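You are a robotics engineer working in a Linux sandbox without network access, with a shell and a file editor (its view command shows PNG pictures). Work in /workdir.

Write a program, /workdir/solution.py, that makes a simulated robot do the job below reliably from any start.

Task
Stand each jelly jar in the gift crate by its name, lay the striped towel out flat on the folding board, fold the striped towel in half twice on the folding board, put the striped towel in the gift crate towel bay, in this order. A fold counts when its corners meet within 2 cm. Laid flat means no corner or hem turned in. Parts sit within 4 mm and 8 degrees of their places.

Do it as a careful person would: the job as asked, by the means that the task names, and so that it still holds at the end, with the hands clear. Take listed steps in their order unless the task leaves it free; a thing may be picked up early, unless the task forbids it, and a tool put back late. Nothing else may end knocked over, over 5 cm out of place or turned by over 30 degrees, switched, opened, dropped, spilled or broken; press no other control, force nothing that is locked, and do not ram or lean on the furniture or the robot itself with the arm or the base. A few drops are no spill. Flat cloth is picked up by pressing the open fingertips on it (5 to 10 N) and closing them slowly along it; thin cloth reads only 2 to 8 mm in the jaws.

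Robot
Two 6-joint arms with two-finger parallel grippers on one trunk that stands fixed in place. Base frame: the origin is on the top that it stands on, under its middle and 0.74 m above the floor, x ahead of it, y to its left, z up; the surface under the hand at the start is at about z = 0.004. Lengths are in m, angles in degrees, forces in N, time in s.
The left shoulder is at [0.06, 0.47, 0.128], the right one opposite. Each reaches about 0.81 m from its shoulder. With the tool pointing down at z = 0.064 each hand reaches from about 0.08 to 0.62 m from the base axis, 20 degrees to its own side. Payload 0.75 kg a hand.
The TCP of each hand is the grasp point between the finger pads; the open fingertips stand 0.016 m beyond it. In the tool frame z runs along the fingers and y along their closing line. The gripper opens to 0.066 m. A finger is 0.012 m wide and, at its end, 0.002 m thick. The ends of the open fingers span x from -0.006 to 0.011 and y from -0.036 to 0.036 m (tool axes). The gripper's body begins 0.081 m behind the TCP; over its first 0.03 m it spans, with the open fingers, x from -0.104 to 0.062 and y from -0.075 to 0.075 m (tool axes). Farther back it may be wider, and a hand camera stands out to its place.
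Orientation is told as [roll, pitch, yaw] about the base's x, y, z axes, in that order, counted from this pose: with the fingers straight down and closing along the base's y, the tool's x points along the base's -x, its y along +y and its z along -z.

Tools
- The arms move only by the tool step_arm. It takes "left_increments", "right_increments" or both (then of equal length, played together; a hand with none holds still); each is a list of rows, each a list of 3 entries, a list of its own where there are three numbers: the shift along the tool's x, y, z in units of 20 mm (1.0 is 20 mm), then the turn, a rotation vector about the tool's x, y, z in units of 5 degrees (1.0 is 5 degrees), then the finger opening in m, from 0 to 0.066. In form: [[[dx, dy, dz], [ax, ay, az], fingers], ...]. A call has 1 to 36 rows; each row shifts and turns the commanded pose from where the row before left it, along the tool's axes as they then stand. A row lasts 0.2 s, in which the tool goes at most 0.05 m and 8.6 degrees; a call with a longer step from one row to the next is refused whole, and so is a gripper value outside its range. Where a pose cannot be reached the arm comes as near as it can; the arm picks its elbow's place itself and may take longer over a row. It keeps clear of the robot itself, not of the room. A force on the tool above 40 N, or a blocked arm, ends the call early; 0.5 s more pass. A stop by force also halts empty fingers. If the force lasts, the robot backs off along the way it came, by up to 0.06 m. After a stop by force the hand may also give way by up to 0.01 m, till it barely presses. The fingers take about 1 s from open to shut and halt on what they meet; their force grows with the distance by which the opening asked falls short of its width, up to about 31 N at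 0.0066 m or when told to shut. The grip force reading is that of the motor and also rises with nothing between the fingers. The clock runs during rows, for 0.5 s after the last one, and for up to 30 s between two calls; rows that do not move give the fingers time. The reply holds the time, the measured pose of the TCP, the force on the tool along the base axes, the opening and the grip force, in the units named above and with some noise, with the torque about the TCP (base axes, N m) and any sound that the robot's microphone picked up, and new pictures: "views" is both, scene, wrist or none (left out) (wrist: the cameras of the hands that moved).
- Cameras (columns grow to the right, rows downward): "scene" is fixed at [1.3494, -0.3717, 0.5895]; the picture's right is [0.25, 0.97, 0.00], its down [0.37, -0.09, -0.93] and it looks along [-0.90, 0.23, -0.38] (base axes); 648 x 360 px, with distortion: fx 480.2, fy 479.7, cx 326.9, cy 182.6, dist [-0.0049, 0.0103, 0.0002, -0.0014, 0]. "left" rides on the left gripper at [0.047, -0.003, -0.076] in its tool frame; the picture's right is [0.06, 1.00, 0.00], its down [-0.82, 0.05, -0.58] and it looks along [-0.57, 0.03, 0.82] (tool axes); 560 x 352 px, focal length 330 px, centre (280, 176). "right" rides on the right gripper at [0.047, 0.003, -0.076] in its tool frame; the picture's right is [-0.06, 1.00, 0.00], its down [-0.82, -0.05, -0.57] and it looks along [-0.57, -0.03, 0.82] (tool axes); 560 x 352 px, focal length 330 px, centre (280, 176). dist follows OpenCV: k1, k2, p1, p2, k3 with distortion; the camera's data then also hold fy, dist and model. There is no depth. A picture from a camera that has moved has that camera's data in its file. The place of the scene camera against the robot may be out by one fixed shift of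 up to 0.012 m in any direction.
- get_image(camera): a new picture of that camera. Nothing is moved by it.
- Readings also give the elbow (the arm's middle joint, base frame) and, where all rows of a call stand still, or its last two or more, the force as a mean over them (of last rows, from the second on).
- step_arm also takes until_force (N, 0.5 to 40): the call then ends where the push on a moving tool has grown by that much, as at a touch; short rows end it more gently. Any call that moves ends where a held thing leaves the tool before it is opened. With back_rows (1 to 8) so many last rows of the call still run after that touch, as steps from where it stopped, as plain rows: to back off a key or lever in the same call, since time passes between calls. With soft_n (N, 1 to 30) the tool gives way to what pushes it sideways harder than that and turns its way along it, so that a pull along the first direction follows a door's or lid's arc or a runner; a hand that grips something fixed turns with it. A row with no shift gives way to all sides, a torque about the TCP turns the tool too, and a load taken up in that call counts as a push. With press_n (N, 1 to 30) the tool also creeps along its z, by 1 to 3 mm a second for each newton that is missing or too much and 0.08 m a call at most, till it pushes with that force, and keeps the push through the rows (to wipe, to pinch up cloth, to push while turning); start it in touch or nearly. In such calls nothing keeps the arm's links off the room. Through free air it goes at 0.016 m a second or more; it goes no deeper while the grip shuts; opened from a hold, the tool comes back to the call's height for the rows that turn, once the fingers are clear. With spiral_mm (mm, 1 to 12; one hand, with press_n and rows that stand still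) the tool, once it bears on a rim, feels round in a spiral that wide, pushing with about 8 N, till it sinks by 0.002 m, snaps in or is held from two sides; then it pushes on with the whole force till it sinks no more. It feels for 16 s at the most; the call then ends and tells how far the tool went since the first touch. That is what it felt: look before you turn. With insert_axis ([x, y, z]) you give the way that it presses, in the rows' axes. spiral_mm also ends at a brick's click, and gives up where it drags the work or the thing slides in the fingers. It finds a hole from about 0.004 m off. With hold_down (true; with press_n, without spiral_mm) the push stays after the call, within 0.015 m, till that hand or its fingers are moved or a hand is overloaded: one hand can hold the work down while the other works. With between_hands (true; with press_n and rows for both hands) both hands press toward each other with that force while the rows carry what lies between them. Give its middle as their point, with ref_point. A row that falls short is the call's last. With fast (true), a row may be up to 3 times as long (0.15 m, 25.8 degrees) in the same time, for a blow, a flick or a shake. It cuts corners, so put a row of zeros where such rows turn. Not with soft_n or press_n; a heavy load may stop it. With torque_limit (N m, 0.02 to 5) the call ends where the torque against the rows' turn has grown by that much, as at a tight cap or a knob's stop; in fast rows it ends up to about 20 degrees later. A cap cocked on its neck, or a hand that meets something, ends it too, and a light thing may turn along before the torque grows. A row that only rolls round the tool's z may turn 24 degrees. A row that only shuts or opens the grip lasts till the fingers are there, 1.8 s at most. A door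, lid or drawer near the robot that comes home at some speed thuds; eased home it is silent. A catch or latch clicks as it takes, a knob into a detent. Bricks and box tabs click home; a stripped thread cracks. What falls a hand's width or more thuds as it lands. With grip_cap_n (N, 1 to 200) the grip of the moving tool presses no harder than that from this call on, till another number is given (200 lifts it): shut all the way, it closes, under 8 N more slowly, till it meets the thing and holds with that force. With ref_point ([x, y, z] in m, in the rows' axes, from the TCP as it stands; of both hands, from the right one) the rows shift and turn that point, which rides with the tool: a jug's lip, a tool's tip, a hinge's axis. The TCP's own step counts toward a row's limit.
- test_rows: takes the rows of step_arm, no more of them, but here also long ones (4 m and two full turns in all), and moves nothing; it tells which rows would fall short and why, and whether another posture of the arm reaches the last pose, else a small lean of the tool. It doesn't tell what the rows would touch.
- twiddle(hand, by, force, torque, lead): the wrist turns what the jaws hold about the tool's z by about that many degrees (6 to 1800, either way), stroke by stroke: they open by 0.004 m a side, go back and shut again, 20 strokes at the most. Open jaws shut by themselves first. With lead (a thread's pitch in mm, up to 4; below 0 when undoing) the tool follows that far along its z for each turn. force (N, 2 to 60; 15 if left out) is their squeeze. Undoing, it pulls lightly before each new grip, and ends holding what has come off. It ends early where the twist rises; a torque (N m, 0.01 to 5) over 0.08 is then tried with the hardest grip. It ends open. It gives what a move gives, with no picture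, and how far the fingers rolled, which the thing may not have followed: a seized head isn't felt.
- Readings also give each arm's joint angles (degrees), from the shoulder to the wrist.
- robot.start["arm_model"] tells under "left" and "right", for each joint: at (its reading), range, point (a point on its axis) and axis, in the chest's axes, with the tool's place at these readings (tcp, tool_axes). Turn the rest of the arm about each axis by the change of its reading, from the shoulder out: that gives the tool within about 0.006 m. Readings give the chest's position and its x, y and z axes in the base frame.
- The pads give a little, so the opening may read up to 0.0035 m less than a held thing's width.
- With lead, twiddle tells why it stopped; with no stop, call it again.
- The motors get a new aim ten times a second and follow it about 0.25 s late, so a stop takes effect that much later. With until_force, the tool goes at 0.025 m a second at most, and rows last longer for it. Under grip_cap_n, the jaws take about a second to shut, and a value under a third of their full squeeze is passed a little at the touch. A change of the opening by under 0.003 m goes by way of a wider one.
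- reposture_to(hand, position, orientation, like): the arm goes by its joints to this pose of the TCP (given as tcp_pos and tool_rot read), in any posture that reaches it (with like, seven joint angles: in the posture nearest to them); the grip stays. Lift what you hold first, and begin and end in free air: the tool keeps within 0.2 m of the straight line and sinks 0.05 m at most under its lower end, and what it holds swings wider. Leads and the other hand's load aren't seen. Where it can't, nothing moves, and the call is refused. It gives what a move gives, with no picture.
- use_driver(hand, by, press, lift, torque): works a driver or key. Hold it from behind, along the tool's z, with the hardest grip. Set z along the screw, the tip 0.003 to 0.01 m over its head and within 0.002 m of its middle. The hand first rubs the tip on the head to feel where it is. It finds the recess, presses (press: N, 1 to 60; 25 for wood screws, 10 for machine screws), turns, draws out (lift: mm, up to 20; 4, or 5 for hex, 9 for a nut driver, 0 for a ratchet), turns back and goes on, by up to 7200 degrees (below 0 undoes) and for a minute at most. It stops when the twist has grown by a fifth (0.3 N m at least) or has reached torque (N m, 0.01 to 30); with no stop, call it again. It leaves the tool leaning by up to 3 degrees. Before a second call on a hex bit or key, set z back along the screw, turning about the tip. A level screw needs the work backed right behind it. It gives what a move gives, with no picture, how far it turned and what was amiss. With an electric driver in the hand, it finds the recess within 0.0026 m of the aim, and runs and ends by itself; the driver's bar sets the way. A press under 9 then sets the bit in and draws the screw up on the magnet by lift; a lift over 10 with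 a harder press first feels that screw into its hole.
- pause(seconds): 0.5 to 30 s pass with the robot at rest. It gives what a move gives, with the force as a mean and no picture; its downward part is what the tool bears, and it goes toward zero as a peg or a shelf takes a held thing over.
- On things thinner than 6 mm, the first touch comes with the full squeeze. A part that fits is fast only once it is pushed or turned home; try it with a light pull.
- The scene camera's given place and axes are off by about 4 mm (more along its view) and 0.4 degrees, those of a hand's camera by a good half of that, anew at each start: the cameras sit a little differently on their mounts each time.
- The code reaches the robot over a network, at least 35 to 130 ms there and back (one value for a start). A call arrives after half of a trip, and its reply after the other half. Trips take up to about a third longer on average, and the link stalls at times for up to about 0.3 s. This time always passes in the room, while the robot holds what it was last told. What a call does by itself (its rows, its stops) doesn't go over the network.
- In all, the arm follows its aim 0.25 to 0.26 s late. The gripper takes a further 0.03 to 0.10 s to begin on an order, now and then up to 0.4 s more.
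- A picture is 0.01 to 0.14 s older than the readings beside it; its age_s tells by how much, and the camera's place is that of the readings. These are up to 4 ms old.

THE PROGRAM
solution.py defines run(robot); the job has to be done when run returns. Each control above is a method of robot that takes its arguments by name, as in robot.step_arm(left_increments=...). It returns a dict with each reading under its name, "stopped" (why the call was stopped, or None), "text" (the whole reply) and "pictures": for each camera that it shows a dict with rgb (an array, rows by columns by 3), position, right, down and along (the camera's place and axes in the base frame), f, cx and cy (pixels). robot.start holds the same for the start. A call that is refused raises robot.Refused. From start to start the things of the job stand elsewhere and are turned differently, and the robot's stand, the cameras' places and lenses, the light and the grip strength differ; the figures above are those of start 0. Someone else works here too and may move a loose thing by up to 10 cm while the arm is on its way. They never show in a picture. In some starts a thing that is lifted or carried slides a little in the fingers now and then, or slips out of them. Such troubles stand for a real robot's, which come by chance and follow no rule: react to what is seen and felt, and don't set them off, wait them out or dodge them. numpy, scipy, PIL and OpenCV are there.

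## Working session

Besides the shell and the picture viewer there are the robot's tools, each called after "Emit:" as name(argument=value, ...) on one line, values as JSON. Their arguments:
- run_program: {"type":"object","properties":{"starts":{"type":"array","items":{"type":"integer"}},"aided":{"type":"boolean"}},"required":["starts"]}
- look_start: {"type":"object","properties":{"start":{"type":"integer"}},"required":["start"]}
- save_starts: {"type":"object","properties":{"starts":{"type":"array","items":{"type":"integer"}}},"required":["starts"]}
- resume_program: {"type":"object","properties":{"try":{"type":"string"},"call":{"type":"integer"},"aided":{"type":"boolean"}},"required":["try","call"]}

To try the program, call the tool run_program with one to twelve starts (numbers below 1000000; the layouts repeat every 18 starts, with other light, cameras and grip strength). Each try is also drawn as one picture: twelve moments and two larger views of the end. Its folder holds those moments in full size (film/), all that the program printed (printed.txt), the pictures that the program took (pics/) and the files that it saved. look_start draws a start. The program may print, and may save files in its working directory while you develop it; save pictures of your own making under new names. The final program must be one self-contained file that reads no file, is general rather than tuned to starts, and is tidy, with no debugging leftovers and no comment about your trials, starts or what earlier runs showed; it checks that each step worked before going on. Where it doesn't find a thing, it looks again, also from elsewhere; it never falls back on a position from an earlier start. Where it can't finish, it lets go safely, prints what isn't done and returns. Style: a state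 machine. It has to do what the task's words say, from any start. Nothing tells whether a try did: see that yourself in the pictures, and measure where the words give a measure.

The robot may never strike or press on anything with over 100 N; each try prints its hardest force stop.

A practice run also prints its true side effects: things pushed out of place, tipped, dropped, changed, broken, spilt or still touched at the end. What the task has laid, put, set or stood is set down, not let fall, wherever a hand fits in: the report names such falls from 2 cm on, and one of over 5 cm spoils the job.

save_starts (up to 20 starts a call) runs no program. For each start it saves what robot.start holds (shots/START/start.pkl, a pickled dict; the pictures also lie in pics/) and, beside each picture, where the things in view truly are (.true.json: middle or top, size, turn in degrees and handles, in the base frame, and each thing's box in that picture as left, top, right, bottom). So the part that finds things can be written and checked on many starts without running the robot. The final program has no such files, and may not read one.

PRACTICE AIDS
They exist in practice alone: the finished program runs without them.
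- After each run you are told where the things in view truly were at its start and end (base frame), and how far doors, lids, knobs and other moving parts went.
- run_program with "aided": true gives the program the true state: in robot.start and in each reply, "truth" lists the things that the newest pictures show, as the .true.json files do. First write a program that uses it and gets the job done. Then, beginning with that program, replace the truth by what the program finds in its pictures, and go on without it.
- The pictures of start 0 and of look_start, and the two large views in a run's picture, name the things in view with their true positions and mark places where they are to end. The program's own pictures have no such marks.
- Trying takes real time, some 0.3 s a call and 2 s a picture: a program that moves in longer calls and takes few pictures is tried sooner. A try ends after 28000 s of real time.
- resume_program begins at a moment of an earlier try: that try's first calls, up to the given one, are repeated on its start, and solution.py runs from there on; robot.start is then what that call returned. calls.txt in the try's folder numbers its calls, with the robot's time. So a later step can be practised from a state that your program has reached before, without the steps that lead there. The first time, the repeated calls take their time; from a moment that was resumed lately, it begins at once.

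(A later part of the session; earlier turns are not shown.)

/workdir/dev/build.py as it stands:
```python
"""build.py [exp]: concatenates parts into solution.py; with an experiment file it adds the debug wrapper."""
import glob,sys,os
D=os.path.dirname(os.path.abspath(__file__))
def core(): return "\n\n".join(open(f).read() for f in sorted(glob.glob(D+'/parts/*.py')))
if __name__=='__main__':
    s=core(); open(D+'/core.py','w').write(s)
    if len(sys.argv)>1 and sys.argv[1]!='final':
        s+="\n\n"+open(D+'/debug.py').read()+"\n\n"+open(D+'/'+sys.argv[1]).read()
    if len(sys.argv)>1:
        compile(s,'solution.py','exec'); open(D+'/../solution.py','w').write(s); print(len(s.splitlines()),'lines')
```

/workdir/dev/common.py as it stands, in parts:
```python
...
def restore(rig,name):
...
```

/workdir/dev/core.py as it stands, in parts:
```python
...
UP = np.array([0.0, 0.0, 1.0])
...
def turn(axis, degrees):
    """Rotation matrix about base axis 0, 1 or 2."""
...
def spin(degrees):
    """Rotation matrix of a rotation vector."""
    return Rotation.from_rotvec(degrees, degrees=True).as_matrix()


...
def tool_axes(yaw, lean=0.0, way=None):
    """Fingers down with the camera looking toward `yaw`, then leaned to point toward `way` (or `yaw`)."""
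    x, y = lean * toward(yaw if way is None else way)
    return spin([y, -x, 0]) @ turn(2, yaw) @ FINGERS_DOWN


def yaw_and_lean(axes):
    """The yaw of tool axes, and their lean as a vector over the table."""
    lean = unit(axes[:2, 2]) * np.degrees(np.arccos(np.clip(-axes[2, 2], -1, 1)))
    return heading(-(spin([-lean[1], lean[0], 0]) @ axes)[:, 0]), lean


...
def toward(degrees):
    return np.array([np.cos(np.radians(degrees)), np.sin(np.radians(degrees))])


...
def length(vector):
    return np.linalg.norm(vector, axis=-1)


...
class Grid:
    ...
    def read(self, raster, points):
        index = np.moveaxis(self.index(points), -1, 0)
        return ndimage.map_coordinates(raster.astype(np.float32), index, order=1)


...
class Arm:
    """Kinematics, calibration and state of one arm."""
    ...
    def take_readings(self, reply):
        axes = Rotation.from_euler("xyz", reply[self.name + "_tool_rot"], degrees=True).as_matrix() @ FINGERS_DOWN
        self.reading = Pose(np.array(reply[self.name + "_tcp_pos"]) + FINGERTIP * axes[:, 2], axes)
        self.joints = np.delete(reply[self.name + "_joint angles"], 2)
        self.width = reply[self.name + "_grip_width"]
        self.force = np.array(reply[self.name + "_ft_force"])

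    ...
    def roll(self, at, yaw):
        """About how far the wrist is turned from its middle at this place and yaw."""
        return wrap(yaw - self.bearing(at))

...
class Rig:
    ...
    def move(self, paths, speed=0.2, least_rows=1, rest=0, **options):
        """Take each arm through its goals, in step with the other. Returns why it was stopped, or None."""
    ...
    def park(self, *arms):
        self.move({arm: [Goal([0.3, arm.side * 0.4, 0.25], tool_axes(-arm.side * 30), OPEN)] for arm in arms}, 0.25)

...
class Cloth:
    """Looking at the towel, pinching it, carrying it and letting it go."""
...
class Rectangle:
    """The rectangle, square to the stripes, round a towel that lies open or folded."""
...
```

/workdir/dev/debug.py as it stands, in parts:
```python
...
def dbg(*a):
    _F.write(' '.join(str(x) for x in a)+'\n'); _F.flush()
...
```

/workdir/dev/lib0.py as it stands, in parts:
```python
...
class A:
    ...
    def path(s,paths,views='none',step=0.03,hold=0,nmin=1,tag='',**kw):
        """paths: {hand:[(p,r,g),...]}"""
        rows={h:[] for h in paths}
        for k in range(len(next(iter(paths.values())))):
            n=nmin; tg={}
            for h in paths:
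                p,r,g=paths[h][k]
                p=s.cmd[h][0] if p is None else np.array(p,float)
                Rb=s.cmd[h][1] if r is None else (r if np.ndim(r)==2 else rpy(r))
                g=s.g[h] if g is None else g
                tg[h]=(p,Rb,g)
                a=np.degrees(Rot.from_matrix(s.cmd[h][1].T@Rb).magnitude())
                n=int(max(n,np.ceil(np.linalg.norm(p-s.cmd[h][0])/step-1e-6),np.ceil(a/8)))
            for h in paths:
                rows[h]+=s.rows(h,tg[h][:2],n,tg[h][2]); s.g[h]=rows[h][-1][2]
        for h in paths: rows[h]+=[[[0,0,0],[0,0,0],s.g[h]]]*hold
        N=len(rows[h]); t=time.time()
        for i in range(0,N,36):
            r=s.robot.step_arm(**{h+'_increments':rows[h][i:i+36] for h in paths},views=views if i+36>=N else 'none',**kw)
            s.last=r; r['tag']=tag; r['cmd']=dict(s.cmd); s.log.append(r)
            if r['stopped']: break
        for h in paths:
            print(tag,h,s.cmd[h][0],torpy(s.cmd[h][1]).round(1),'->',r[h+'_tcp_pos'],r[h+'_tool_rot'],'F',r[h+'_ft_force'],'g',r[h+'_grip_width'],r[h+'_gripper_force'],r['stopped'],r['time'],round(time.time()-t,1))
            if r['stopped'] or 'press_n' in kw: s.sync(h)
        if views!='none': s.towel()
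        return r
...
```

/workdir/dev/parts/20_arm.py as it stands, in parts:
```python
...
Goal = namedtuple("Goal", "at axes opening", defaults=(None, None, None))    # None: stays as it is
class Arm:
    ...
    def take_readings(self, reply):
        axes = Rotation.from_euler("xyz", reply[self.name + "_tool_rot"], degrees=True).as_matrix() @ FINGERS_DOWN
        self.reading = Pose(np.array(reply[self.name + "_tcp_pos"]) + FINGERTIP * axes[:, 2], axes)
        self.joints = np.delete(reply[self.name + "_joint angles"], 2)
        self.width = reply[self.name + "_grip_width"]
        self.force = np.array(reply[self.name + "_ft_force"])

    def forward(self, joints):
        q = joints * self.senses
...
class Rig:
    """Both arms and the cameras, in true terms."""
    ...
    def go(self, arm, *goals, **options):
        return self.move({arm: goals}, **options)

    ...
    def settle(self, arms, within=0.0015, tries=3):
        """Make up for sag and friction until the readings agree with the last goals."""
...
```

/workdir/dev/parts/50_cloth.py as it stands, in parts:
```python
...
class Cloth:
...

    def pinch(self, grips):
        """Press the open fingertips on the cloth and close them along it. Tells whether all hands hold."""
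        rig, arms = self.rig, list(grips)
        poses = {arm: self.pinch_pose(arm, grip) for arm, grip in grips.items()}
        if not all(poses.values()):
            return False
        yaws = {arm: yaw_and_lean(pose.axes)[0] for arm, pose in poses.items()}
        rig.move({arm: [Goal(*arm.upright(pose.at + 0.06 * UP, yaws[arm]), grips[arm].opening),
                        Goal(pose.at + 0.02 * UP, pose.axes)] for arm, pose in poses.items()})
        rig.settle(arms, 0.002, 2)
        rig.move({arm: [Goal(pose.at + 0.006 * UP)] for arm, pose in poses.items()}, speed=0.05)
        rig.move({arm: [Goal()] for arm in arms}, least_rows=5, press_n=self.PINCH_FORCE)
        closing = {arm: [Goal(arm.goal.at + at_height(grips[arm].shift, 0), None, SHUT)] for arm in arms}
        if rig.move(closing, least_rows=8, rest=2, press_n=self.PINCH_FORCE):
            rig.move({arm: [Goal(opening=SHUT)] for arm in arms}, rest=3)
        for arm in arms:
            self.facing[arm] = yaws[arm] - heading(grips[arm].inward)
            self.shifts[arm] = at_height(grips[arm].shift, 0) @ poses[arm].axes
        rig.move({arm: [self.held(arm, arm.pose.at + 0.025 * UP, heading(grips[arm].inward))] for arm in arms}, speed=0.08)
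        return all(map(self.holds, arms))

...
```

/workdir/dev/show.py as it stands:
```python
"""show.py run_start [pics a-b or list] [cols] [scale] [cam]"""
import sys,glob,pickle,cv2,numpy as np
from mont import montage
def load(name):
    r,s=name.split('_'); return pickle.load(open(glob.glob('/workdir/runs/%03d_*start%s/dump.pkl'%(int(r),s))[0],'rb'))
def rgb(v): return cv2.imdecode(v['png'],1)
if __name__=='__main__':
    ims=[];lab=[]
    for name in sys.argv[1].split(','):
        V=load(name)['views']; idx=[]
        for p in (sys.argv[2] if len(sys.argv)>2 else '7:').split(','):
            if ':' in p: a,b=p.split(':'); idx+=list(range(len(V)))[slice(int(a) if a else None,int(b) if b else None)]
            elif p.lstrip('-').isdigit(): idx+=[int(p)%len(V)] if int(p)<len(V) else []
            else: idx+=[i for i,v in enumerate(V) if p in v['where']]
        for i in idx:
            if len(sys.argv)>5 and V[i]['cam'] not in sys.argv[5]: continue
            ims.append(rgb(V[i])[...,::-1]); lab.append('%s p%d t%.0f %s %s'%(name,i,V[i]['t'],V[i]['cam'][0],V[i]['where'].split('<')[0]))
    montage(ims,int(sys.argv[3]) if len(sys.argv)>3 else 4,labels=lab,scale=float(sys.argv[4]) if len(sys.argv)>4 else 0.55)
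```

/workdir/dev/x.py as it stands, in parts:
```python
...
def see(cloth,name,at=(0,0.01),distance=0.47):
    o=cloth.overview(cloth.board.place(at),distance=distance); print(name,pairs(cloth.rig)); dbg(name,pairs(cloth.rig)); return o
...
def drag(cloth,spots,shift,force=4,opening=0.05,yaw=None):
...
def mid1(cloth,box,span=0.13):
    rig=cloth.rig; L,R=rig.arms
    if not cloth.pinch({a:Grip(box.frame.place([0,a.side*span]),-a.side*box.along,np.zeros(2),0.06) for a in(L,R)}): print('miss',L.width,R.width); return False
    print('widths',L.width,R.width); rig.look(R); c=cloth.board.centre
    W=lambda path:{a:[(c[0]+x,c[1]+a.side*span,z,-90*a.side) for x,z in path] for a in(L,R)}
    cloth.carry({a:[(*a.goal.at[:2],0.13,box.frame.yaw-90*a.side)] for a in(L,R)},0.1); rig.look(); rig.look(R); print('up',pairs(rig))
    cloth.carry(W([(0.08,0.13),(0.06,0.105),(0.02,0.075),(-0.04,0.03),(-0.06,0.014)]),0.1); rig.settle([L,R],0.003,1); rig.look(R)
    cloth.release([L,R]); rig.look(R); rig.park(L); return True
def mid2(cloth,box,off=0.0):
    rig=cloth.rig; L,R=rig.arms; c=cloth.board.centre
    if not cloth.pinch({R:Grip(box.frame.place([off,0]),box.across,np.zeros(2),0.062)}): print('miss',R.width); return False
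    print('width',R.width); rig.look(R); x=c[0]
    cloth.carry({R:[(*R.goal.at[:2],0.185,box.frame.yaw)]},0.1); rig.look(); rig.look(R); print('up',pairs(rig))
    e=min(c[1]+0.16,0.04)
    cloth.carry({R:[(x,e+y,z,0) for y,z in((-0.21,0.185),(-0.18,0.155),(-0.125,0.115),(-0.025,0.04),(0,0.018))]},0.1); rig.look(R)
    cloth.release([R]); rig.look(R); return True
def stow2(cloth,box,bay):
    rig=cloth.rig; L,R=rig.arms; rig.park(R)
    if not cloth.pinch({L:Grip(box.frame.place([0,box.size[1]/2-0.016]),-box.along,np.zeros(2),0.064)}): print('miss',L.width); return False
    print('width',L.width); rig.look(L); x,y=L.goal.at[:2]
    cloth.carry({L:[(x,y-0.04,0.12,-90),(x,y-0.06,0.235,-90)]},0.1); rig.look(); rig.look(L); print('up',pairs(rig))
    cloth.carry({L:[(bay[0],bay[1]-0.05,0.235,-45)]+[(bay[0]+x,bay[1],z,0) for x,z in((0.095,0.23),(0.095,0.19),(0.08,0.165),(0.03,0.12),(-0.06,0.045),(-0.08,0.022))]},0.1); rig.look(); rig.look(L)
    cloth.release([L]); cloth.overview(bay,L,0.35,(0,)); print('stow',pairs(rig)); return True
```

View /workdir/tmp/m.png

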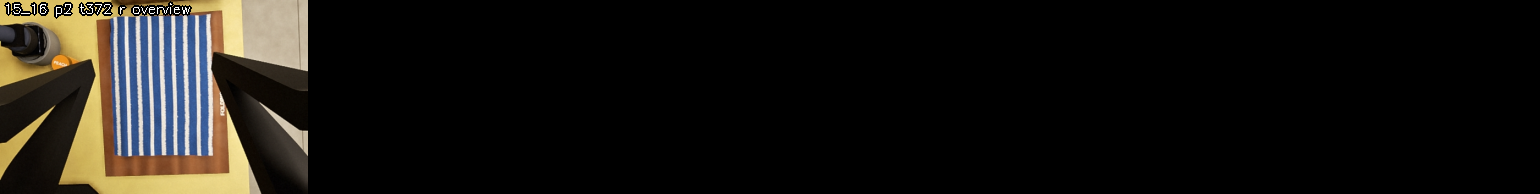

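```bash
cd /workdir/dev; tail -12 ../runs/015_start16/dbg.txt | cut -c1-330; cat > ms.py <<'EOF'
"""ms.py runs: every pinch: tilt of the closing line (true terms) before closing, and the result"""
import sys,glob,pickle,re,numpy as np
from core import *
rows=[]
for run in sys.argv[1].split(','):
  for d in sorted(glob.glob('/workdir/runs/%03d_*'%int(run))):
    D=pickle.load(open(d+'/dump.pkl','rb')); L=[l for l in open(d+'/dbg.txt') if l.startswith('#') and ' PIC' not in l]
    if not D['views']: continue
    arms={n:Arm(n,D['start']) for n in('left','right')}
    for n in arms: arms[n].errors=D['views'][-1]['errors'][n]
    for i,l in enumerate(L):
        if ' pinch<' in l and 'press_n' in l and i+1<len(L) and 'press_n' in L[i+1] and ' pinch<' in L[i+1]:
            for n,a in arms.items():
                if re.search(r' %s\d+ \['%n[0].upper(),l):
                    out=[]
                    for k in(i-1,i,i+1,min(i+2,len(L)-1)):
                        a.take_readings(D['log'][k]); p=a.pose; out.append((np.degrees(np.arcsin(p.axes[2,1])),p.at[2]*1e3,a.force[2],a.width*1e3,p.at,p.axes))
                    y,le=yaw_and_lean(out[1][5])
                    rows.append((out[3][3],'%s %s %s at %s roll %4.0f lean %3.0f | tilt %5.1f %5.1f %5.1f | z %5.1f %5.1f %5.1f | Fz %5.1f %5.1f %5.1f | w %.1f %.1f %s'%(d[-11:],l.split()[0],n[0],out[1][4][:2].round(2),a.roll(out[1][4],y),length(le),*[o[0] for o in out[:3]],*[o[1] for o in out[:3]],*[o[2] for o in out[:3]],out[2][3],out[3][3],l.split()[2][6:20]),out[1][0],out[2][0]))
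print(len(rows))
for r in rows:
    if r[0]<0.6 or len(sys.argv)>2: print(r[1])
ok=np.array([r[2:] for r in rows if r[0]>=0.6]); print('ok tilt pct',np.percentile(abs(ok),[10,50,75,90,97],axis=0).T.round(1))
EOF
python ms.py 12,14,15
```

```text
#15 t369 park<run<run  L11 [0.302, 0.3982, 0.2565] [3.0, 1.2, -33.9] F[0.2, -1.0, -5.2] w0.0659 
#16 t372 travel<overview<see  R14 [0.3085, -0.1316, 0.3761] [0.3, 33.2, -88.7] F[-6.6, -5.9, -8.0] w0.0659 
#17 t372 PIC2 right overview<see<run [[0.177, -0.293, 0.005], [0.43, -0.302, 0.005], [0.441, 0.051, 0.007], [0.188, 0.056, 0.01]] 0.99 0.012
back pairs 0-1 0.253 2-3 0.253 | 0-3 0.349 1-2 0.353 open 0.99 top 0.012 [[0.177, -0.293, 0.005], [0.43, -0.302, 0.005], [0.441, 0.051, 0.007], [0.188, 0.056, 0.01]]
#18 t378 pinch<mid1<run  L26 [0.2966, 0.0036, 0.0359] [2.9, 0.7, -96.2] F[1.1, -1.0, 3.9] w0.0599 R26 [0.2998, -0.254, 0.0386] [0.4, 0.6, 89.5] F[1.8, 0.5, 3.1] w0.0607 
#19 t379 settle<pinch<mid1  L1 [0.3006, 0.0038, 0.0348] [3.4, 0.7, -96.8] F[-6.7, 11.5, 0.4] w0.0599 R1 [0.3009, -0.2533, 0.0359] [0.5, 1.1, 90.5] F[-5.2, -6.1, -0.2] w0.0607 
#20 t379 settle<pinch<mid1  L1 [0.3076, 0.0039, 0.0396] [3.7, 0.4, -96.2] F[-5.5, 11.4, 1.2] w0.0599 R1 [0.3039, -0.2512, 0.0383] [0.0, 0.9, 90.9] F[-2.5, -3.7, -2.8] w0.0607 
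#21 t380 pinch<mid1<run  L2 [0.3093, 0.0009, 0.0305] [4.1, -0.2, -96.3] F[0.3, -1.6, 3.2] w0.0599 R2 [0.3083, -0.2472, 0.0309] [-0.9, 0.1, 90.9] F[1.3, 0.8, 3.6] w0.0607 
#22 t382 pinch<mid1<run {'press_n': 7} L5 [0.3102, -0.0005, 0.0223] [4.4, -0.6, -96.4] F[0.2, -4.8, 12.4] w0.0603 R5 [0.3085, -0.246, 0.0213] [-1.1, -0.3, 90.9] F[1.5, 0.5, 16.5] w0.0573 
#23 t391 pinch<mid1<run {'press_n': 7} L10 [0.3134, -0.0011, 0.0224] [4.9, -1.1, -96.2] F[0.7, -3.8, 8.4] w0.0019 R10 [0.3081, -0.2443, 0.0209] [-1.4, -0.5, 90.9] F[-1.3, 1.3, 11.5] w0.0 
#24 t392 pinch<mid1<run  L2 [0.3106, 0.0041, 0.034] [3.0, 1.5, -95.8] F[-6.3, 10.3, -0.8] w0.0019 R2 [0.3044, -0.2504, 0.033] [1.3, 3.1, 90.5] F[0.5, -1.6, -5.5] w0.0 
real time 83Traceback (most recent call last):
  File "/workdir/dev/ms.py", line 17, in <module>
    a.take_readings(D['log'][k]); p=a.pose; out.append((np.degrees(np.arcsin(p.axes[2,1])),p.at[2]*1e3,a.force[2],a.width*1e3,p.at,p.axes))
    ~~~~~~~~~~~~~~~^^^^^^^^^^^^^
  File "/workdir/dev/core.py", line 218, in take_readings
    axes = Rotation.from_euler("xyz", reply[self.name + "_tool_rot"], degrees=True).as_matrix() @ FINGERS_DOWN
                                      ~~~~~^^^^^^^^^^^^^^^^^^^^^^^^^
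KeyError: 'right_tool_rot'
```

```bash
cd /workdir/dev; python - <<'EOF'
s=open('ms.py').read()
s=s.replace("if re.search(r' %s\\d+ \\['%n[0].upper(),l):","if re.search(r' %s\\d+ \\['%n[0].upper(),l) and all(n+'_tool_rot' in D['log'][min(k,len(L)-1)] for k in range(i-1,i+3)):")
s=s.replace("if l.startswith('#') and ' PIC' not in l]","if re.match(r'#\\d+ t\\d+ (?!PIC)',l)]")
open('ms.py','w').write(s)
import pickle,glob
D=pickle.load(open(glob.glob('/workdir/runs/015*/dump.pkl')[0],'rb')); print([sorted(k for k in r if 'tool_rot' in k) for r in D['log']][-8:])
EOF
python ms.py 12,14,15
```

```text
[[], ['left_tool_rot', 'right_tool_rot'], ['left_tool_rot', 'right_tool_rot'], ['left_tool_rot', 'right_tool_rot'], ['left_tool_rot', 'right_tool_rot'], ['left_tool_rot', 'right_tool_rot'], ['left_tool_rot', 'right_tool_rot'], ['left_tool_rot', 'right_tool_rot']]
51
ok tilt pct [[ 0.1  0.4  0.9  1.8  4.5]
 [ 0.1  0.4  0.9  4.6 16.2]]
```

```bash
cd /workdir/dev; python - <<'EOF'
s=open('ms.py').read()
s=s.replace("    if not D['views']: continue","    if not D['views']: continue\n    D['log']=[r for r in D['log'] if 'left_tool_rot' in r]; assert len(D['log'])==len(L)")
open('ms.py','w').write(s)
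EOF
python ms.py 12,14,15
```

```text
140
/012_start0 #82 r at [ 0.42 -0.19] roll  -31 lean   2 | tilt   1.1   1.3   1.5 | z  21.4   9.2   3.6 | Fz   2.5   4.7  10.8 | w 0.0 0.0 take<handle
/012_start1 #40 r at [ 0.23 -0.31] roll   20 lean   1 | tilt   0.7   0.8   0.8 | z  11.5   4.8   3.0 | Fz   5.0  18.7   6.4 | w 0.0 0.0 take<hang
/012_start1 #110 r at [ 0.32 -0.31] roll  -75 lean   1 | tilt   0.6   1.4   0.8 | z  11.3   4.7   2.2 | Fz   3.4  13.4   9.5 | w 0.0 0.0 take<hang
/012_start1 #122 r at [ 0.3  -0.33] roll  -87 lean   0 | tilt  -0.3   0.3   0.6 | z   9.2   2.2   1.6 | Fz   3.2  15.2   9.2 | w 0.0 0.0 take<hang
012_start16 #78 r at [ 0.32 -0.27] roll   62 lean   1 | tilt  -0.4  -1.1  -0.8 | z  15.0   5.4   5.1 | Fz   3.4  18.3  11.3 | w 0.0 0.0 take<hang
/012_start6 #123 r at [ 0.32 -0.41] roll   73 lean   1 | tilt  -0.6  -0.7  -1.0 | z  12.8   1.8   1.1 | Fz   3.6   8.3   8.7 | w 1.8 0.0 take<hang
/012_start7 #40 r at [ 0.3  -0.32] roll   50 lean   0 | tilt   0.2   0.3   0.1 | z   8.0   5.8   5.8 | Fz   4.5   6.6  10.7 | w 0.0 0.0 take<hang
/012_start7 #112 r at [ 0.27 -0.28] roll   42 lean   1 | tilt  -0.4  -0.6  -1.0 | z  13.6   6.8   6.3 | Fz   4.0  16.0   8.7 | w 0.0 0.0 take<hang
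/012_start7 #126 r at [0.2  0.03] roll   25 lean   1 | tilt  -0.4  -0.6  -0.9 | z  17.1   8.6   8.7 | Fz   2.7  13.9  10.6 | w 0.0 0.0 take<hang
/012_start7 #140 r at [0.2  0.02] roll   38 lean   1 | tilt  -0.2  -0.8  -0.7 | z  13.9   9.6   9.3 | Fz   2.6  12.1  10.7 | w 0.0 0.0 take<hang
/012_start9 #101 l at [ 0.39 -0.01] roll   57 lean   5 | tilt  -1.0  -1.7  -2.6 | z  20.8  12.0   5.7 | Fz   1.3   2.8   9.8 | w 0.0 0.0 take<handle
/012_start9 #136 r at [ 0.33 -0.34] roll   11 lean   1 | tilt  -0.2  -0.2  -0.0 | z  13.7   5.6   5.4 | Fz   4.0  16.7   9.7 | w 4.8 0.0 take<hang
015_start16 #22 r at [ 0.31 -0.24] roll   46 lean   1 | tilt  -0.6  -0.8  -1.1 | z  13.9   4.3   3.9 | Fz   3.6  16.5  11.5 | w 0.0 0.0 mid1<run
ok tilt pct [[0.1 0.4 0.6 0.9 1.1]
 [0.1 0.5 1.  1.5 1.8]]
```

```bash
cd /workdir/dev; cat > ms2.py <<'EOF'
import sys,glob,pickle,re,numpy as np
from core import *
import cv2
rows=[]
for run in sys.argv[1].split(','):
  for d in sorted(glob.glob('/workdir/runs/%03d_*'%int(run))):
    D=pickle.load(open(d+'/dump.pkl','rb')); L=[l for l in open(d+'/dbg.txt') if re.match(r'#\d+ t\d+ (?!PIC)',l)]
    if not D['views']: continue
    G=[r for r in D['log'] if 'left_tool_rot' in r]
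    arms={n:Arm(n,D['start']) for n in('left','right')}
    for n in arms: arms[n].errors=D['views'][-1]['errors'][n]
    for i,l in enumerate(L[:-2]):
        if ' pinch<' in l and 'press_n' in l and 'press_n' in L[i+1] and ' pinch<' in L[i+1]:
            for n,a in arms.items():
                if re.search(r' %s\d+ \['%n[0].upper(),l):
                    o=[]
                    for k in(i-1,i,i+1,i+2):
                        a.take_readings(G[k]); p=a.pose; o.append(dict(tilt=np.degrees(np.arcsin(p.axes[2,1])),z=p.at[2]*1e3,F=a.force@p.axes,T=np.array(G[k][n+'_torque'])@p.axes,w=a.width*1e3,t=G[k]['time'],g=G[k][n+'_gripper_force']))
                    rows.append((o[3]['w']>0.6,'%s %s %s tilt %4.1f %4.1f z %4.1f %4.1f dFz %5.1f dFy %5.1f Tx %5.2f %5.2f %5.2f w %.1f %.1f %.1f %.1f dt %.1f %.1f'%(d[-11:].replace('start','').strip('/'),l.split()[0],n[0],o[0]['tilt'],o[1]['tilt'],o[1]['z'],o[2]['z'],o[1]['F'][2]-o[0]['F'][2],o[1]['F'][1]-o[0]['F'][1],*[x['T'][0] for x in o[:3]],*[x['w'] for x in o],o[1]['t']-o[0]['t'],o[2]['t']-o[1]['t']),o))
for r in rows:
    if not r[0]: print('MISS',r[1])
for r in [r for r in rows if r[0]][::5]: print('ok  ',r[1])
EOF
python ms2.py 12,14,15
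```

```text
MISS 012_0 #82 r tilt  1.1  1.3 z  9.2  3.6 dFz  -2.3 dFy  -0.6 Tx  0.13  0.13 -0.02 w 51.7 51.7 0.0 0.0 dt 1.7 2.6
MISS 012_1 #40 r tilt  0.7  0.8 z  4.8  3.0 dFz -13.7 dFy   0.7 Tx  0.04 -0.57 -0.02 w 52.5 52.5 0.0 0.0 dt 1.6 4.4
MISS 012_1 #110 r tilt  0.6  1.4 z  4.7  2.2 dFz -10.1 dFy  -2.9 Tx  0.10 -0.28  0.06 w 51.6 51.3 0.0 0.0 dt 1.6 5.0
MISS 012_1 #122 r tilt -0.3  0.3 z  2.2  1.6 dFz -12.0 dFy  -2.0 Tx  0.11 -0.24 -0.08 w 52.2 51.6 0.0 0.0 dt 1.6 3.8
MISS 012_16 #78 r tilt -0.4 -1.1 z  5.4  5.1 dFz -14.9 dFy   1.8 Tx -0.12 -0.52 -0.17 w 52.5 52.2 0.0 0.0 dt 2.1 3.6
MISS 012_6 #123 r tilt -0.6 -0.7 z  1.8  1.1 dFz  -4.7 dFy  -2.7 Tx -0.12 -0.33  0.14 w 51.8 51.8 1.8 0.0 dt 1.6 4.4
MISS 012_7 #40 r tilt  0.2  0.3 z  5.8  5.8 dFz  -2.1 dFy   1.2 Tx -0.06 -0.14 -0.07 w 52.5 51.5 0.0 0.0 dt 1.6 4.4
MISS 012_7 #112 r tilt -0.4 -0.6 z  6.8  6.3 dFz -12.0 dFy  -0.4 Tx -0.08 -0.44  0.07 w 52.0 52.5 0.0 0.0 dt 1.6 10.7
MISS 012_7 #126 r tilt -0.4 -0.6 z  8.6  8.7 dFz -11.1 dFy  -1.6 Tx  0.03 -0.32 -0.06 w 52.0 52.0 0.0 0.0 dt 1.5 4.4
MISS 012_7 #140 r tilt -0.2 -0.8 z  9.6  9.3 dFz  -9.4 dFy   0.5 Tx -0.10 -0.47 -0.07 w 52.5 51.7 0.0 0.0 dt 2.1 4.5
MISS 012_9 #101 l tilt -1.0 -1.7 z 12.0  5.7 dFz  -2.0 dFy   7.7 Tx -0.14 -0.13  0.01 w 51.8 51.8 0.0 0.0 dt 2.4 2.7
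MISS 012_9 #136 r tilt -0.2 -0.2 z  5.6  5.4 dFz -12.7 dFy  -0.5 Tx  0.01 -0.41 -0.01 w 51.8 51.8 4.8 0.0 dt 1.6 8.5
MISS 015_16 #22 r tilt -0.6 -0.8 z  4.3  3.9 dFz -12.9 dFy  -0.4 Tx -0.10 -0.74 -0.13 w 60.7 57.3 0.0 0.0 dt 2.1 8.7
ok   012_0 #23 r tilt  0.3  0.2 z  2.5 -0.5 dFz -13.3 dFy  -0.2 Tx -0.03 -0.41 -0.00 w 51.7 51.7 6.8 2.4 dt 1.6 8.8
ok   012_0 #116 r tilt -0.7 -0.9 z  3.4  3.2 dFz -10.0 dFy   5.1 Tx -0.11 -0.53 -0.03 w 52.4 51.7 3.4 3.1 dt 2.2 4.2
ok   012_1 #54 r tilt -0.2 -0.4 z  5.5  5.4 dFz  -9.3 dFy   0.9 Tx -0.02 -0.32  0.01 w 51.9 51.9 7.5 7.0 dt 1.6 3.4
ok   012_10 #38 l tilt -0.1  0.0 z  4.6  4.4 dFz  -8.7 dFy   5.1 Tx  0.08  0.56  0.28 w 51.7 52.5 5.5 1.8 dt 1.5 8.2
ok   012_10 #136 r tilt  0.2  1.0 z  5.8  5.3 dFz -12.7 dFy   4.6 Tx  0.13  0.65 -0.02 w 52.0 52.5 2.5 2.5 dt 1.5 4.6
ok   012_14 #43 r tilt -0.4 -0.8 z  4.0  4.9 dFz -10.9 dFy   2.4 Tx -0.07 -0.57 -0.21 w 52.6 53.5 10.1 4.2 dt 1.6 4.1
ok   012_14 #139 l tilt  0.3  0.6 z  4.7  4.6 dFz  -7.8 dFy   4.8 Tx  0.01  0.41  0.14 w 51.8 52.1 7.3 5.3 dt 1.7 2.6
ok   012_14 #185 r tilt -0.1 -0.1 z  4.8  4.2 dFz -11.0 dFy   3.0 Tx -0.05 -0.34 -0.11 w 51.8 52.1 3.1 2.8 dt 1.6 2.6
ok   012_16 #107 l tilt  0.3  0.4 z  7.2  7.0 dFz  -4.2 dFy   1.4 Tx  0.12  0.25  0.10 w 51.4 51.4 6.3 2.6 dt 1.6 8.7
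ok   012_16 #173 r tilt -0.1 -0.3 z  4.0  4.0 dFz -16.0 dFy   2.4 Tx -0.06 -0.31  0.06 w 51.4 51.8 5.6 1.9 dt 1.5 2.6
ok   012_2 #82 r tilt -0.2 -0.9 z  3.6  3.4 dFz -10.2 dFy   2.5 Tx -0.09 -0.23 -0.19 w 52.3 49.9 6.2 2.3 dt 2.1 2.6
ok   012_2 #150 l tilt -0.1  0.0 z  5.8  5.8 dFz  -8.4 dFy   1.7 Tx  0.01  0.25 -0.10 w 51.5 51.9 5.5 2.3 dt 1.6 2.6
ok   012_2 #196 r tilt -0.3 -0.3 z  3.8  3.9 dFz -15.9 dFy   2.2 Tx -0.06 -0.60 -0.13 w 51.5 51.9 2.3 2.3 dt 1.6 2.6
ok   012_3 #102 l tilt -0.5 -1.0 z  6.9  4.7 dFz  -2.0 dFy   6.7 Tx -0.09 -0.07  0.10 w 52.2 52.2 6.2 2.2 dt 1.6 2.6
ok   012_3 #150 r tilt  0.4  0.5 z  3.6  3.2 dFz -13.1 dFy  -1.0 Tx  0.13  0.52  0.17 w 52.0 52.2 6.2 2.4 dt 1.6 2.6
ok   012_4 #43 r tilt -0.1 -0.4 z  7.8  7.8 dFz  -7.5 dFy  -0.1 Tx -0.07  0.18 -0.08 w 51.8 51.4 4.7 2.3 dt 1.6 8.6
ok   012_4 #135 r tilt -0.1 -0.1 z  6.8  6.5 dFz -14.7 dFy  -0.7 Tx  0.05 -0.30 -0.02 w 52.2 52.1 3.2 2.4 dt 1.6 2.6
ok   012_5 #69 r tilt -0.0 -0.1 z  4.7  5.0 dFz -11.5 dFy  -0.4 Tx  0.10  0.27  0.15 w 51.7 51.7 1.9 1.9 dt 1.5 4.2
ok   012_5 #154 r tilt  0.0  0.0 z  4.5  4.5 dFz -15.6 dFy  -0.2 Tx  0.03 -0.31 -0.08 w 51.7 51.7 2.3 2.3 dt 1.6 2.5
ok   012_6 #23 r tilt -0.2 -0.5 z  4.8  4.9 dFz -11.4 dFy   4.7 Tx -0.15 -0.46 -0.24 w 51.5 52.2 2.9 2.9 dt 1.6 5.2
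ok   012_6 #104 r tilt  0.1  0.1 z  5.3  5.2 dFz -12.4 dFy  -0.5 Tx  0.08  0.26  0.10 w 51.5 51.5 2.2 2.2 dt 1.5 4.2
ok   012_6 #196 r tilt -0.1  0.3 z  6.0  6.1 dFz -11.0 dFy  -2.3 Tx  0.07 -0.05 -0.13 w 52.2 51.8 2.2 2.2 dt 1.6 3.1
ok   012_7 #154 r tilt  0.0 -0.3 z  8.9  8.8 dFz -11.2 dFy   0.5 Tx  0.01 -0.32 -0.09 w 51.7 52.0 2.1 2.1 dt 1.6 4.4
ok   012_9 #56 l tilt  0.1 -0.0 z  5.7  5.8 dFz  -9.1 dFy   3.2 Tx -0.04 -0.36 -0.29 w 51.8 51.8 5.0 3.1 dt 1.6 8.7
ok   012_9 #164 l tilt -0.2 -0.4 z  8.4  4.6 dFz  -2.8 dFy   1.2 Tx  0.04 -0.03 -0.04 w 51.5 51.5 3.4 3.1 dt 1.6 7.3
ok   014_16 #75 l tilt  0.4  0.7 z 12.3 10.9 dFz  -3.9 dFy  -2.5 Tx  0.01 -0.12 -0.06 w 65.5 65.5 7.4 6.3 dt 1.6 3.9
```

```bash
cd /workdir/dev; cat >> ms2.py <<'EOF'
im=np.full((500,1400,3),255,np.uint8)
for ok,txt,o in rows:
    F=o[0]['F'][2]-o[1]['F'][2]
    if F<6: continue
    side=txt.split()[2]=='r'; cx=350+700*side
    cv2.line(im,(cx-330,250),(cx+330,250),(0,0,0)); cv2.line(im,(cx,0),(cx,500),(0,0,0))
    for k in(-1,1): cv2.line(im,(cx+200*k,240),(cx+200*k,260),(0,0,0))
    p=(int(cx+200*o[1]['tilt']),int(250-4000*(o[1]['T'][0]-o[0]['T'][0])/F))
    cv2.putText(im,txt.split()[0].split('_')[1],p,0,0.45,(0,140,0) if ok else (0,0,255),1 if ok else 2)
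cv2.imwrite('/workdir/tmp/m.png',im)
EOF
python ms2.py 12,14,15 >/dev/null
```

```text
(no output)
```

View /workdir/tmp/m.png

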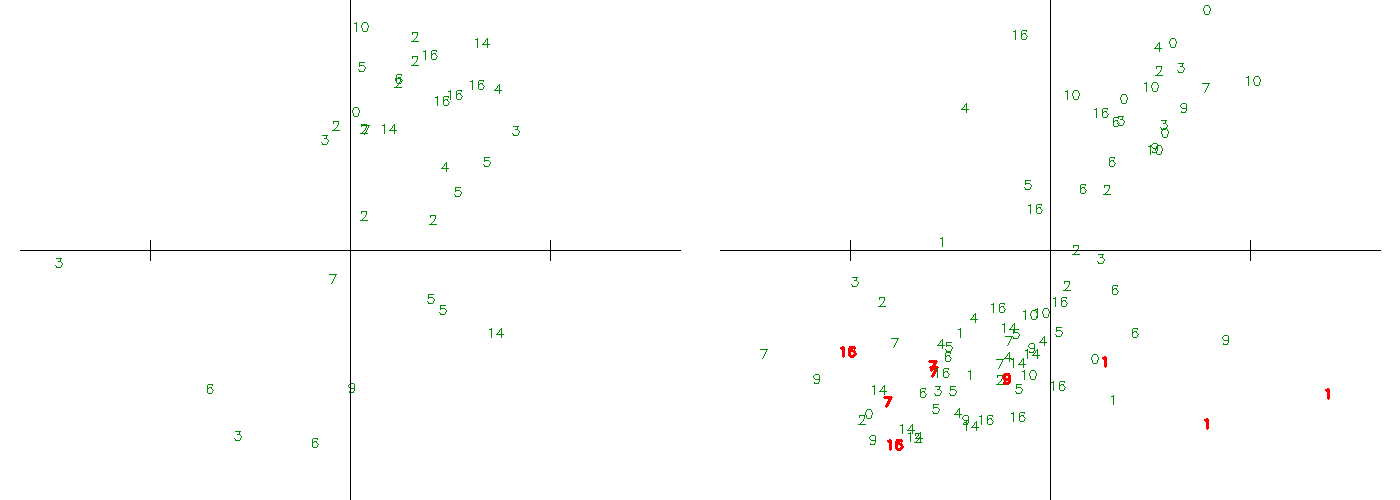

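```bash
cd /workdir/dev; python - <<'EOF'
s=open('parts/20_arm.py').read()
s=s.replace("""        self.force = np.array(reply[self.name + "_ft_force"])
""","""        self.force = np.array(reply[self.name + "_ft_force"])
        self.twist = reply[self.name + "_torque"] @ axes[:, 0]      # that one fingertip bearing more gives
""")
open('parts/20_arm.py','w').write(s)
EOF
cat >> x.py <<'EOF'
def st(a): p=a.pose; return 'tilt %.2f z %.1f Fz %.1f Tx %.2f xy %s w %.1f'%(np.degrees(np.arcsin(p.axes[2,1])),p.at[2]*1e3,a.force[2],a.twist,p.at[:2].round(4),a.width*1e3)
EOF
cat > e7.py <<'EOF'
exec(open('/workdir/dev/x.py').read())
@harness
def run(robot):
    rig=Rig(robot); board=restore(rig,'12_16'); cloth=Cloth(rig,board); L,R=rig.arms
    at=np.array([0.34,-0.24,0.004])
    for mode in('soft','manual'):
      for tilt in(2,-2):
        ax=tool_axes(90)@spin([tilt,0,0]); dbg('===',mode,tilt)
        rig.go(R,Goal(at+0.05*UP,ax,0.06),Goal(at+0.02*UP)); rig.settle([R],0.002,1); rig.go(R,Goal(at+0.006*UP),speed=0.05); dbg('free',st(R))
        rig.go(R,Goal(),least_rows=5,press_n=7); dbg('press',st(R))
        if mode=='soft':
            for k in range(3): rig.go(R,Goal(),least_rows=6,press_n=7,soft_n=2); dbg('soft',st(R))
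        else:
            for k in range(6):
                s=np.sign(R.twist); rig.go(R,Goal(None,R.goal.axes@spin([0.8*s,0,0])),rest=2,press_n=7); dbg('step',s,st(R))
    rig.go(R,Goal(at+0.05*UP))
EOF
python build.py e7.py
```

```text
1316 lines
```

Emit:
resume_program(try="012_start16", call=186, aided=true)

```text
start 16: the program ran to its end; ended at 390 s after 35 calls; force stops 0; side effects: none; picture: runs/016_start16/film.png
truly, at the start (base frame, m): cherry jelly jar middle [0.069, 0.186, 0.032], turned 132.0 degrees; peach jelly jar middle [0.082, -0.059, 0.032], turned -18.0 degrees; grape jelly jar middle [0.032, 0.338, 0.032], turned -109.0 degrees; mint jelly jar middle [0.151, 0.23, 0.032], turned 87.0 degrees; striped towel middle [0.327, -0.432, 0.019], its own corners [[0.222, -0.465, 0.012], [0.274, -0.431, 0.001], [0.376, -0.351, 0.001], [0.318, -0.467, 0.03]], 22% lying open; folding board top [0.31, -0.145, 0.004], turned 90.0 degrees; gift crate towel bay top [0.345, 0.192, 0.006], turned 90.0 degrees; gift crate middle [0.345, 0.24, 0.021], turned 90.0 degrees
truly, at the end (base frame, m): cherry jelly jar middle [0.069, 0.186, 0.032], turned 132.0 degrees; peach jelly jar middle [0.082, -0.059, 0.032], turned -18.0 degrees; grape jelly jar middle [0.032, 0.338, 0.032], turned -109.0 degrees; mint jelly jar middle [0.151, 0.23, 0.032], turned 87.0 degrees; striped towel middle [0.332, -0.121, 0.006], its own corners [[0.217, -0.297, 0.005], [0.456, -0.301, 0.005], [0.458, 0.054, 0.006], [0.212, 0.05, 0.005]], 96% lying open; folding board top [0.31, -0.145, 0.004], turned 90.0 degrees; gift crate towel bay top [0.345, 0.192, 0.006], turned 90.0 degrees; gift crate middle [0.345, 0.24, 0.021], turned 90.0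 degrees
```

```bash
cd /workdir/dev; grep -v "^#" ../runs/016_start16/dbg.txt | cut -c1-200; grep "soft_n" ../runs/016_start16/dbg.txt | head -3 | cut -c1-400
```

```text
=== soft 2
free tilt -2.05 z 10.6 Fz 3.5 Tx -0.07 xy [ 0.3408 -0.2398] w 59.9
press tilt -2.15 z 5.0 Fz 12.0 Tx -0.28 xy [ 0.3414 -0.2392] w 59.9
soft tilt -2.05 z 5.0 Fz 9.3 Tx -0.30 xy [ 0.3412 -0.2392] w 59.9
soft tilt -2.05 z 5.0 Fz 10.0 Tx -0.25 xy [ 0.3413 -0.2391] w 59.9
soft tilt -1.85 z 4.9 Fz 9.6 Tx -0.14 xy [ 0.3413 -0.239 ] w 59.6
=== soft -2
free tilt 1.94 z 10.1 Fz 3.6 Tx -0.06 xy [ 0.3392 -0.24  ] w 59.9
press tilt 1.35 z 4.7 Fz 12.7 Tx 0.26 xy [ 0.3415 -0.2385] w 59.6
soft tilt 1.04 z 4.5 Fz 10.0 Tx 0.12 xy [ 0.3415 -0.2387] w 59.6
soft tilt 1.04 z 4.5 Fz 9.4 Tx 0.19 xy [ 0.3415 -0.2387] w 59.6
soft tilt 1.04 z 4.5 Fz 10.5 Tx 0.15 xy [ 0.3415 -0.2387] w 59.6
=== manual 2
free tilt -1.95 z 9.6 Fz 3.7 Tx -0.16 xy [ 0.3395 -0.2401] w 59.9
press tilt -2.15 z 5.1 Fz 14.7 Tx -0.55 xy [ 0.3404 -0.2394] w 60.3
step -1.0 tilt -1.75 z 4.9 Fz 8.3 Tx -0.21 xy [ 0.3394 -0.2395] w 59.6
step -1.0 tilt -0.76 z 4.4 Fz 11.0 Tx -0.33 xy [ 0.3394 -0.2397] w 59.9
step -1.0 tilt -0.06 z 4.0 Fz 7.8 Tx 0.01 xy [ 0.3395 -0.2395] w 59.9
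step 1.0 tilt -0.36 z 4.1 Fz 12.8 Tx -0.62 xy [ 0.3398 -0.2395] w 60.3
step -1.0 tilt -0.06 z 4.0 Fz 7.1 Tx 0.13 xy [ 0.3396 -0.2395] w 59.9
step 1.0 tilt -0.26 z 3.8 Fz 12.7 Tx -0.53 xy [ 0.34   -0.2395] w 60.3
=== manual -2
free tilt 1.73 z 9.4 Fz 4.0 Tx -0.07 xy [ 0.3398 -0.2395] w 59.9
press tilt 1.14 z 4.4 Fz 13.1 Tx 0.30 xy [ 0.3423 -0.2382] w 59.6
step 1.0 tilt 1.04 z 4.4 Fz 9.4 Tx 0.22 xy [ 0.3423 -0.2383] w 59.6
step 1.0 tilt -0.05 z 4.0 Fz 10.1 Tx -0.25 xy [ 0.3422 -0.2385] w 59.9
step -1.0 tilt 0.15 z 4.0 Fz 8.8 Tx 0.32 xy [ 0.3418 -0.2386] w 59.9
step 1.0 tilt 0.05 z 4.0 Fz 11.1 Tx -0.03 xy [ 0.342  -0.2385] w 59.9
step -1.0 tilt 0.24 z 4.1 Fz 7.9 Tx 0.45 xy [ 0.3417 -0.2387] w 59.9
step 1.0 tilt 0.14 z 4.0 Fz 14.2 Tx 0.08 xy [ 0.3421 -0.2386] w 59.6
real time 92
#5 t353 run<run<<module> {'press_n': 7, 'soft_n': 2} R6 [0.3437, -0.2419, 0.022] [-2.3, 0.1, 91.8] F[-1.7, -1.7, 9.3] w0.0599 
#6 t355 run<run<<module> {'press_n': 7, 'soft_n': 2} R6 [0.3438, -0.2418, 0.022] [-2.3, 0.1, 91.8] F[-2.0, -1.8, 10.0] w0.0599 
#7 t357 run<run<<module> {'press_n': 7, 'soft_n': 2} R6 [0.3438, -0.2418, 0.0219] [-2.1, -0.1, 92.1] F[-3.3, -2.5, 9.6] w0.0596 
```

```bash
cd /workdir/dev; python - <<'EOF'
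s=open('parts/50_cloth.py').read()
s=s.replace('''    def pinch(self, grips):''','''    def press(self, arms, force):
        """Press the open fingertips down, and tilt each hand little by little until both of them bear."""
        self.rig.move({arm: [Goal()] for arm in arms}, least_rows=5, press_n=force)
        ways = {}
        for _ in range(7):
            bearing = [arm for arm in arms if arm in ways or arm.force[2] > 6]
            for arm in bearing:
                way = np.sign(arm.twist) if abs(arm.twist) > 0.12 else 0
                ways[arm] = way if ways.get(arm, way) == way else 0
            if len(bearing) == len(arms) and not any(ways.values()):
                return
            self.rig.move({arm: [Goal(None, arm.goal.axes @ turn(0, 0.7 * ways.get(arm, 0)))] for arm in arms},
                          rest=2, press_n=force)

    def pinch(self, grips):''')
s=s.replace('''        rig.move({arm: [Goal()] for arm in arms}, least_rows=5, press_n=self.PINCH_FORCE)
''','''        self.press(arms, self.PINCH_FORCE)
        dbg('PRESSED', *map(st, arms))
''')
open('parts/50_cloth.py','w').write(s)
EOF
cat > e7.py <<'EOF'
exec(open('/workdir/dev/x.py').read())
@harness
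def run(robot):
    rig=Rig(robot); board=restore(rig,'12_16'); cloth=Cloth(rig,board); L,R=rig.arms
    P=lambda x,y:np.array([0.336+x,-0.123+y])
    drag(cloth,{L:P(0.09,0.13),R:P(0.09,-0.13)},0.04*toward(0))
    drag(cloth,{L:P(-0.07,0.13),R:P(-0.07,-0.13)},-0.06*toward(0)); rig.park(L)
    box=Rectangle(see(cloth,'back')); print(box.size,box.gaps)
    if not mid1(cloth,box): return
    box=Rectangle(see(cloth,'fold1',(0.0,0.0))); print(box.size,box.gaps)
    if not mid2(cloth,box): return
    box=Rectangle(see(cloth,'fold2',(0.0,0.09),0.3)); print(box.size,box.gaps)
    stow2(cloth,box,board.centre+[0.035,0.337])
EOF
python build.py e7.py
```

```text
1328 lines
```

Emit:
resume_program(try="012_start16", call=186, aided=true)

```text
start 16: the program ran to its end; ended at 501 s after 78 calls; force stops 0; side effects: none; picture: runs/017_start16/film.png
truly, at the start (base frame, m): cherry jelly jar middle [0.069, 0.186, 0.032], turned 132.0 degrees; peach jelly jar middle [0.082, -0.059, 0.032], turned -18.0 degrees; grape jelly jar middle [0.032, 0.338, 0.032], turned -109.0 degrees; mint jelly jar middle [0.151, 0.23, 0.032], turned 87.0 degrees; striped towel middle [0.327, -0.432, 0.019], its own corners [[0.222, -0.465, 0.012], [0.274, -0.431, 0.001], [0.376, -0.351, 0.001], [0.318, -0.467, 0.03]], 22% lying open; folding board top [0.31, -0.145, 0.004], turned 90.0 degrees; gift crate towel bay top [0.345, 0.192, 0.006], turned 90.0 degrees; gift crate middle [0.345, 0.24, 0.021], turned 90.0 degrees
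truly, at the end (base frame, m): cherry jelly jar middle [0.069, 0.186, 0.032], turned 132.0 degrees; peach jelly jar middle [0.082, -0.059, 0.032], turned -18.0 degrees; grape jelly jar middle [0.032, 0.338, 0.032], turned -109.0 degrees; mint jelly jar middle [0.151, 0.23, 0.032], turned 87.0 degrees; striped towel middle [0.33, 0.188, 0.02], its own corners [[0.42, 0.219, 0.007], [0.405, 0.255, 0.007], [0.404, 0.221, 0.007], [0.342, 0.212, 0.018]], 22% lying open; folding board top [0.31, -0.145, 0.004], turned 90.0 degrees; gift crate towel bay top [0.345, 0.192, 0.006], turned 90.0 degrees; gift crate middle [0.345, 0.24, 0.021], turned 90.0 degrees
back pairs 0-1 0.251 2-3 0.252 | 0-3 0.349 1-2 0.353 open 1.00 top 0.012 [[0.18, -0.292, 0.005], [0.431, -0.3, 0.005], [0.44, 0.053, 0.007], [0.188, 0.057, 0.01]]
[0.2513 0.3529] [0.0038 0.0009 0.0016 0.002 ]
widths 0.0026 0.0019
up pairs 0-1 0.014 2-3 0.083 | 0-3 0.344 1-2 0.348 open 0.17 top 0.138 [[0.301, -0.292, 0.023], [0.315, -0.293, 0.024], [0.36, 0.052, 0.025], [0.277, 0.051, 0.025]]
fold1 pairs 0-1 0.014 2-3 0.011 | 0-3 0.348 1-2 0.351 open 0.46 top 0.038 [[0.327, -0.317, 0.005], [0.341, -0.318, 0.005], [0.355, 0.033, 0.008], [0.345, 0.031, 0.005]]
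[0.1174 0.356 ] [0.0036 0.0035 0.0022 0.0046]
width 0.0033
up pairs 0-1 0.005 2-3 0.026 | 0-3 0.013 1-2 0.029 open 0.09 top 0.187 [[0.321, -0.148, 0.005], [0.326, -0.15, 0.005], [0.351, -0.137, 0.013], [0.325, -0.136, 0.008]]
fold2 pairs 0-1 0.015 2-3 0.025 | 0-3 0.009 1-2 0.017 open 0.26 top 0.044 [[0.355, -0.15, 0.005], [0.37, -0.15, 0.005], [0.379, -0.135, 0.005], [0.355, -0.141, 0.006]]
[0.1226 0.1859] [0.0114 0.0085 0.0022 0.0039]
width 0.0044
up pairs 0-1 0.023 2-3 0.073 | 0-3 0.046 1-2 0.091 open 0.13 top 0.231 [[0.339, -0.116, 0.109], [0.357, -0.108, 0.121], [0.361, -0.058, 0.045], [0.379, -0.093, 0.107]]
stow pairs 0-1 0.039 2-3 0.064 | 0-3 0.079 1-2 0.034 open 0.22 top 0.044 [[0.42, 0.219, 0.007], [0.405, 0.255, 0.007], [0.404, 0.221, 0.007], [0.342, 0.212, 0.018]]
```

```bash
cd /workdir/dev; grep PRESSED ../runs/017_start16/dbg.txt; python show.py 17_16 '2:' 5 0.55
```

```text
PRESSED tilt -0.33 z 5.9 Fz 8.6 Tx -0.26 xy [0.3121 0.0085] w 59.6 tilt -0.13 z 3.9 Fz 13.2 Tx -0.24 xy [ 0.3064 -0.2426] w 59.6
PRESSED tilt 0.53 z 4.5 Fz 8.5 Tx 0.06 xy [ 0.2869 -0.135 ] w 62.2
PRESSED tilt 0.38 z 10.1 Fz 7.6 Tx -0.16 xy [0.3081 0.0098] w 62.5
```

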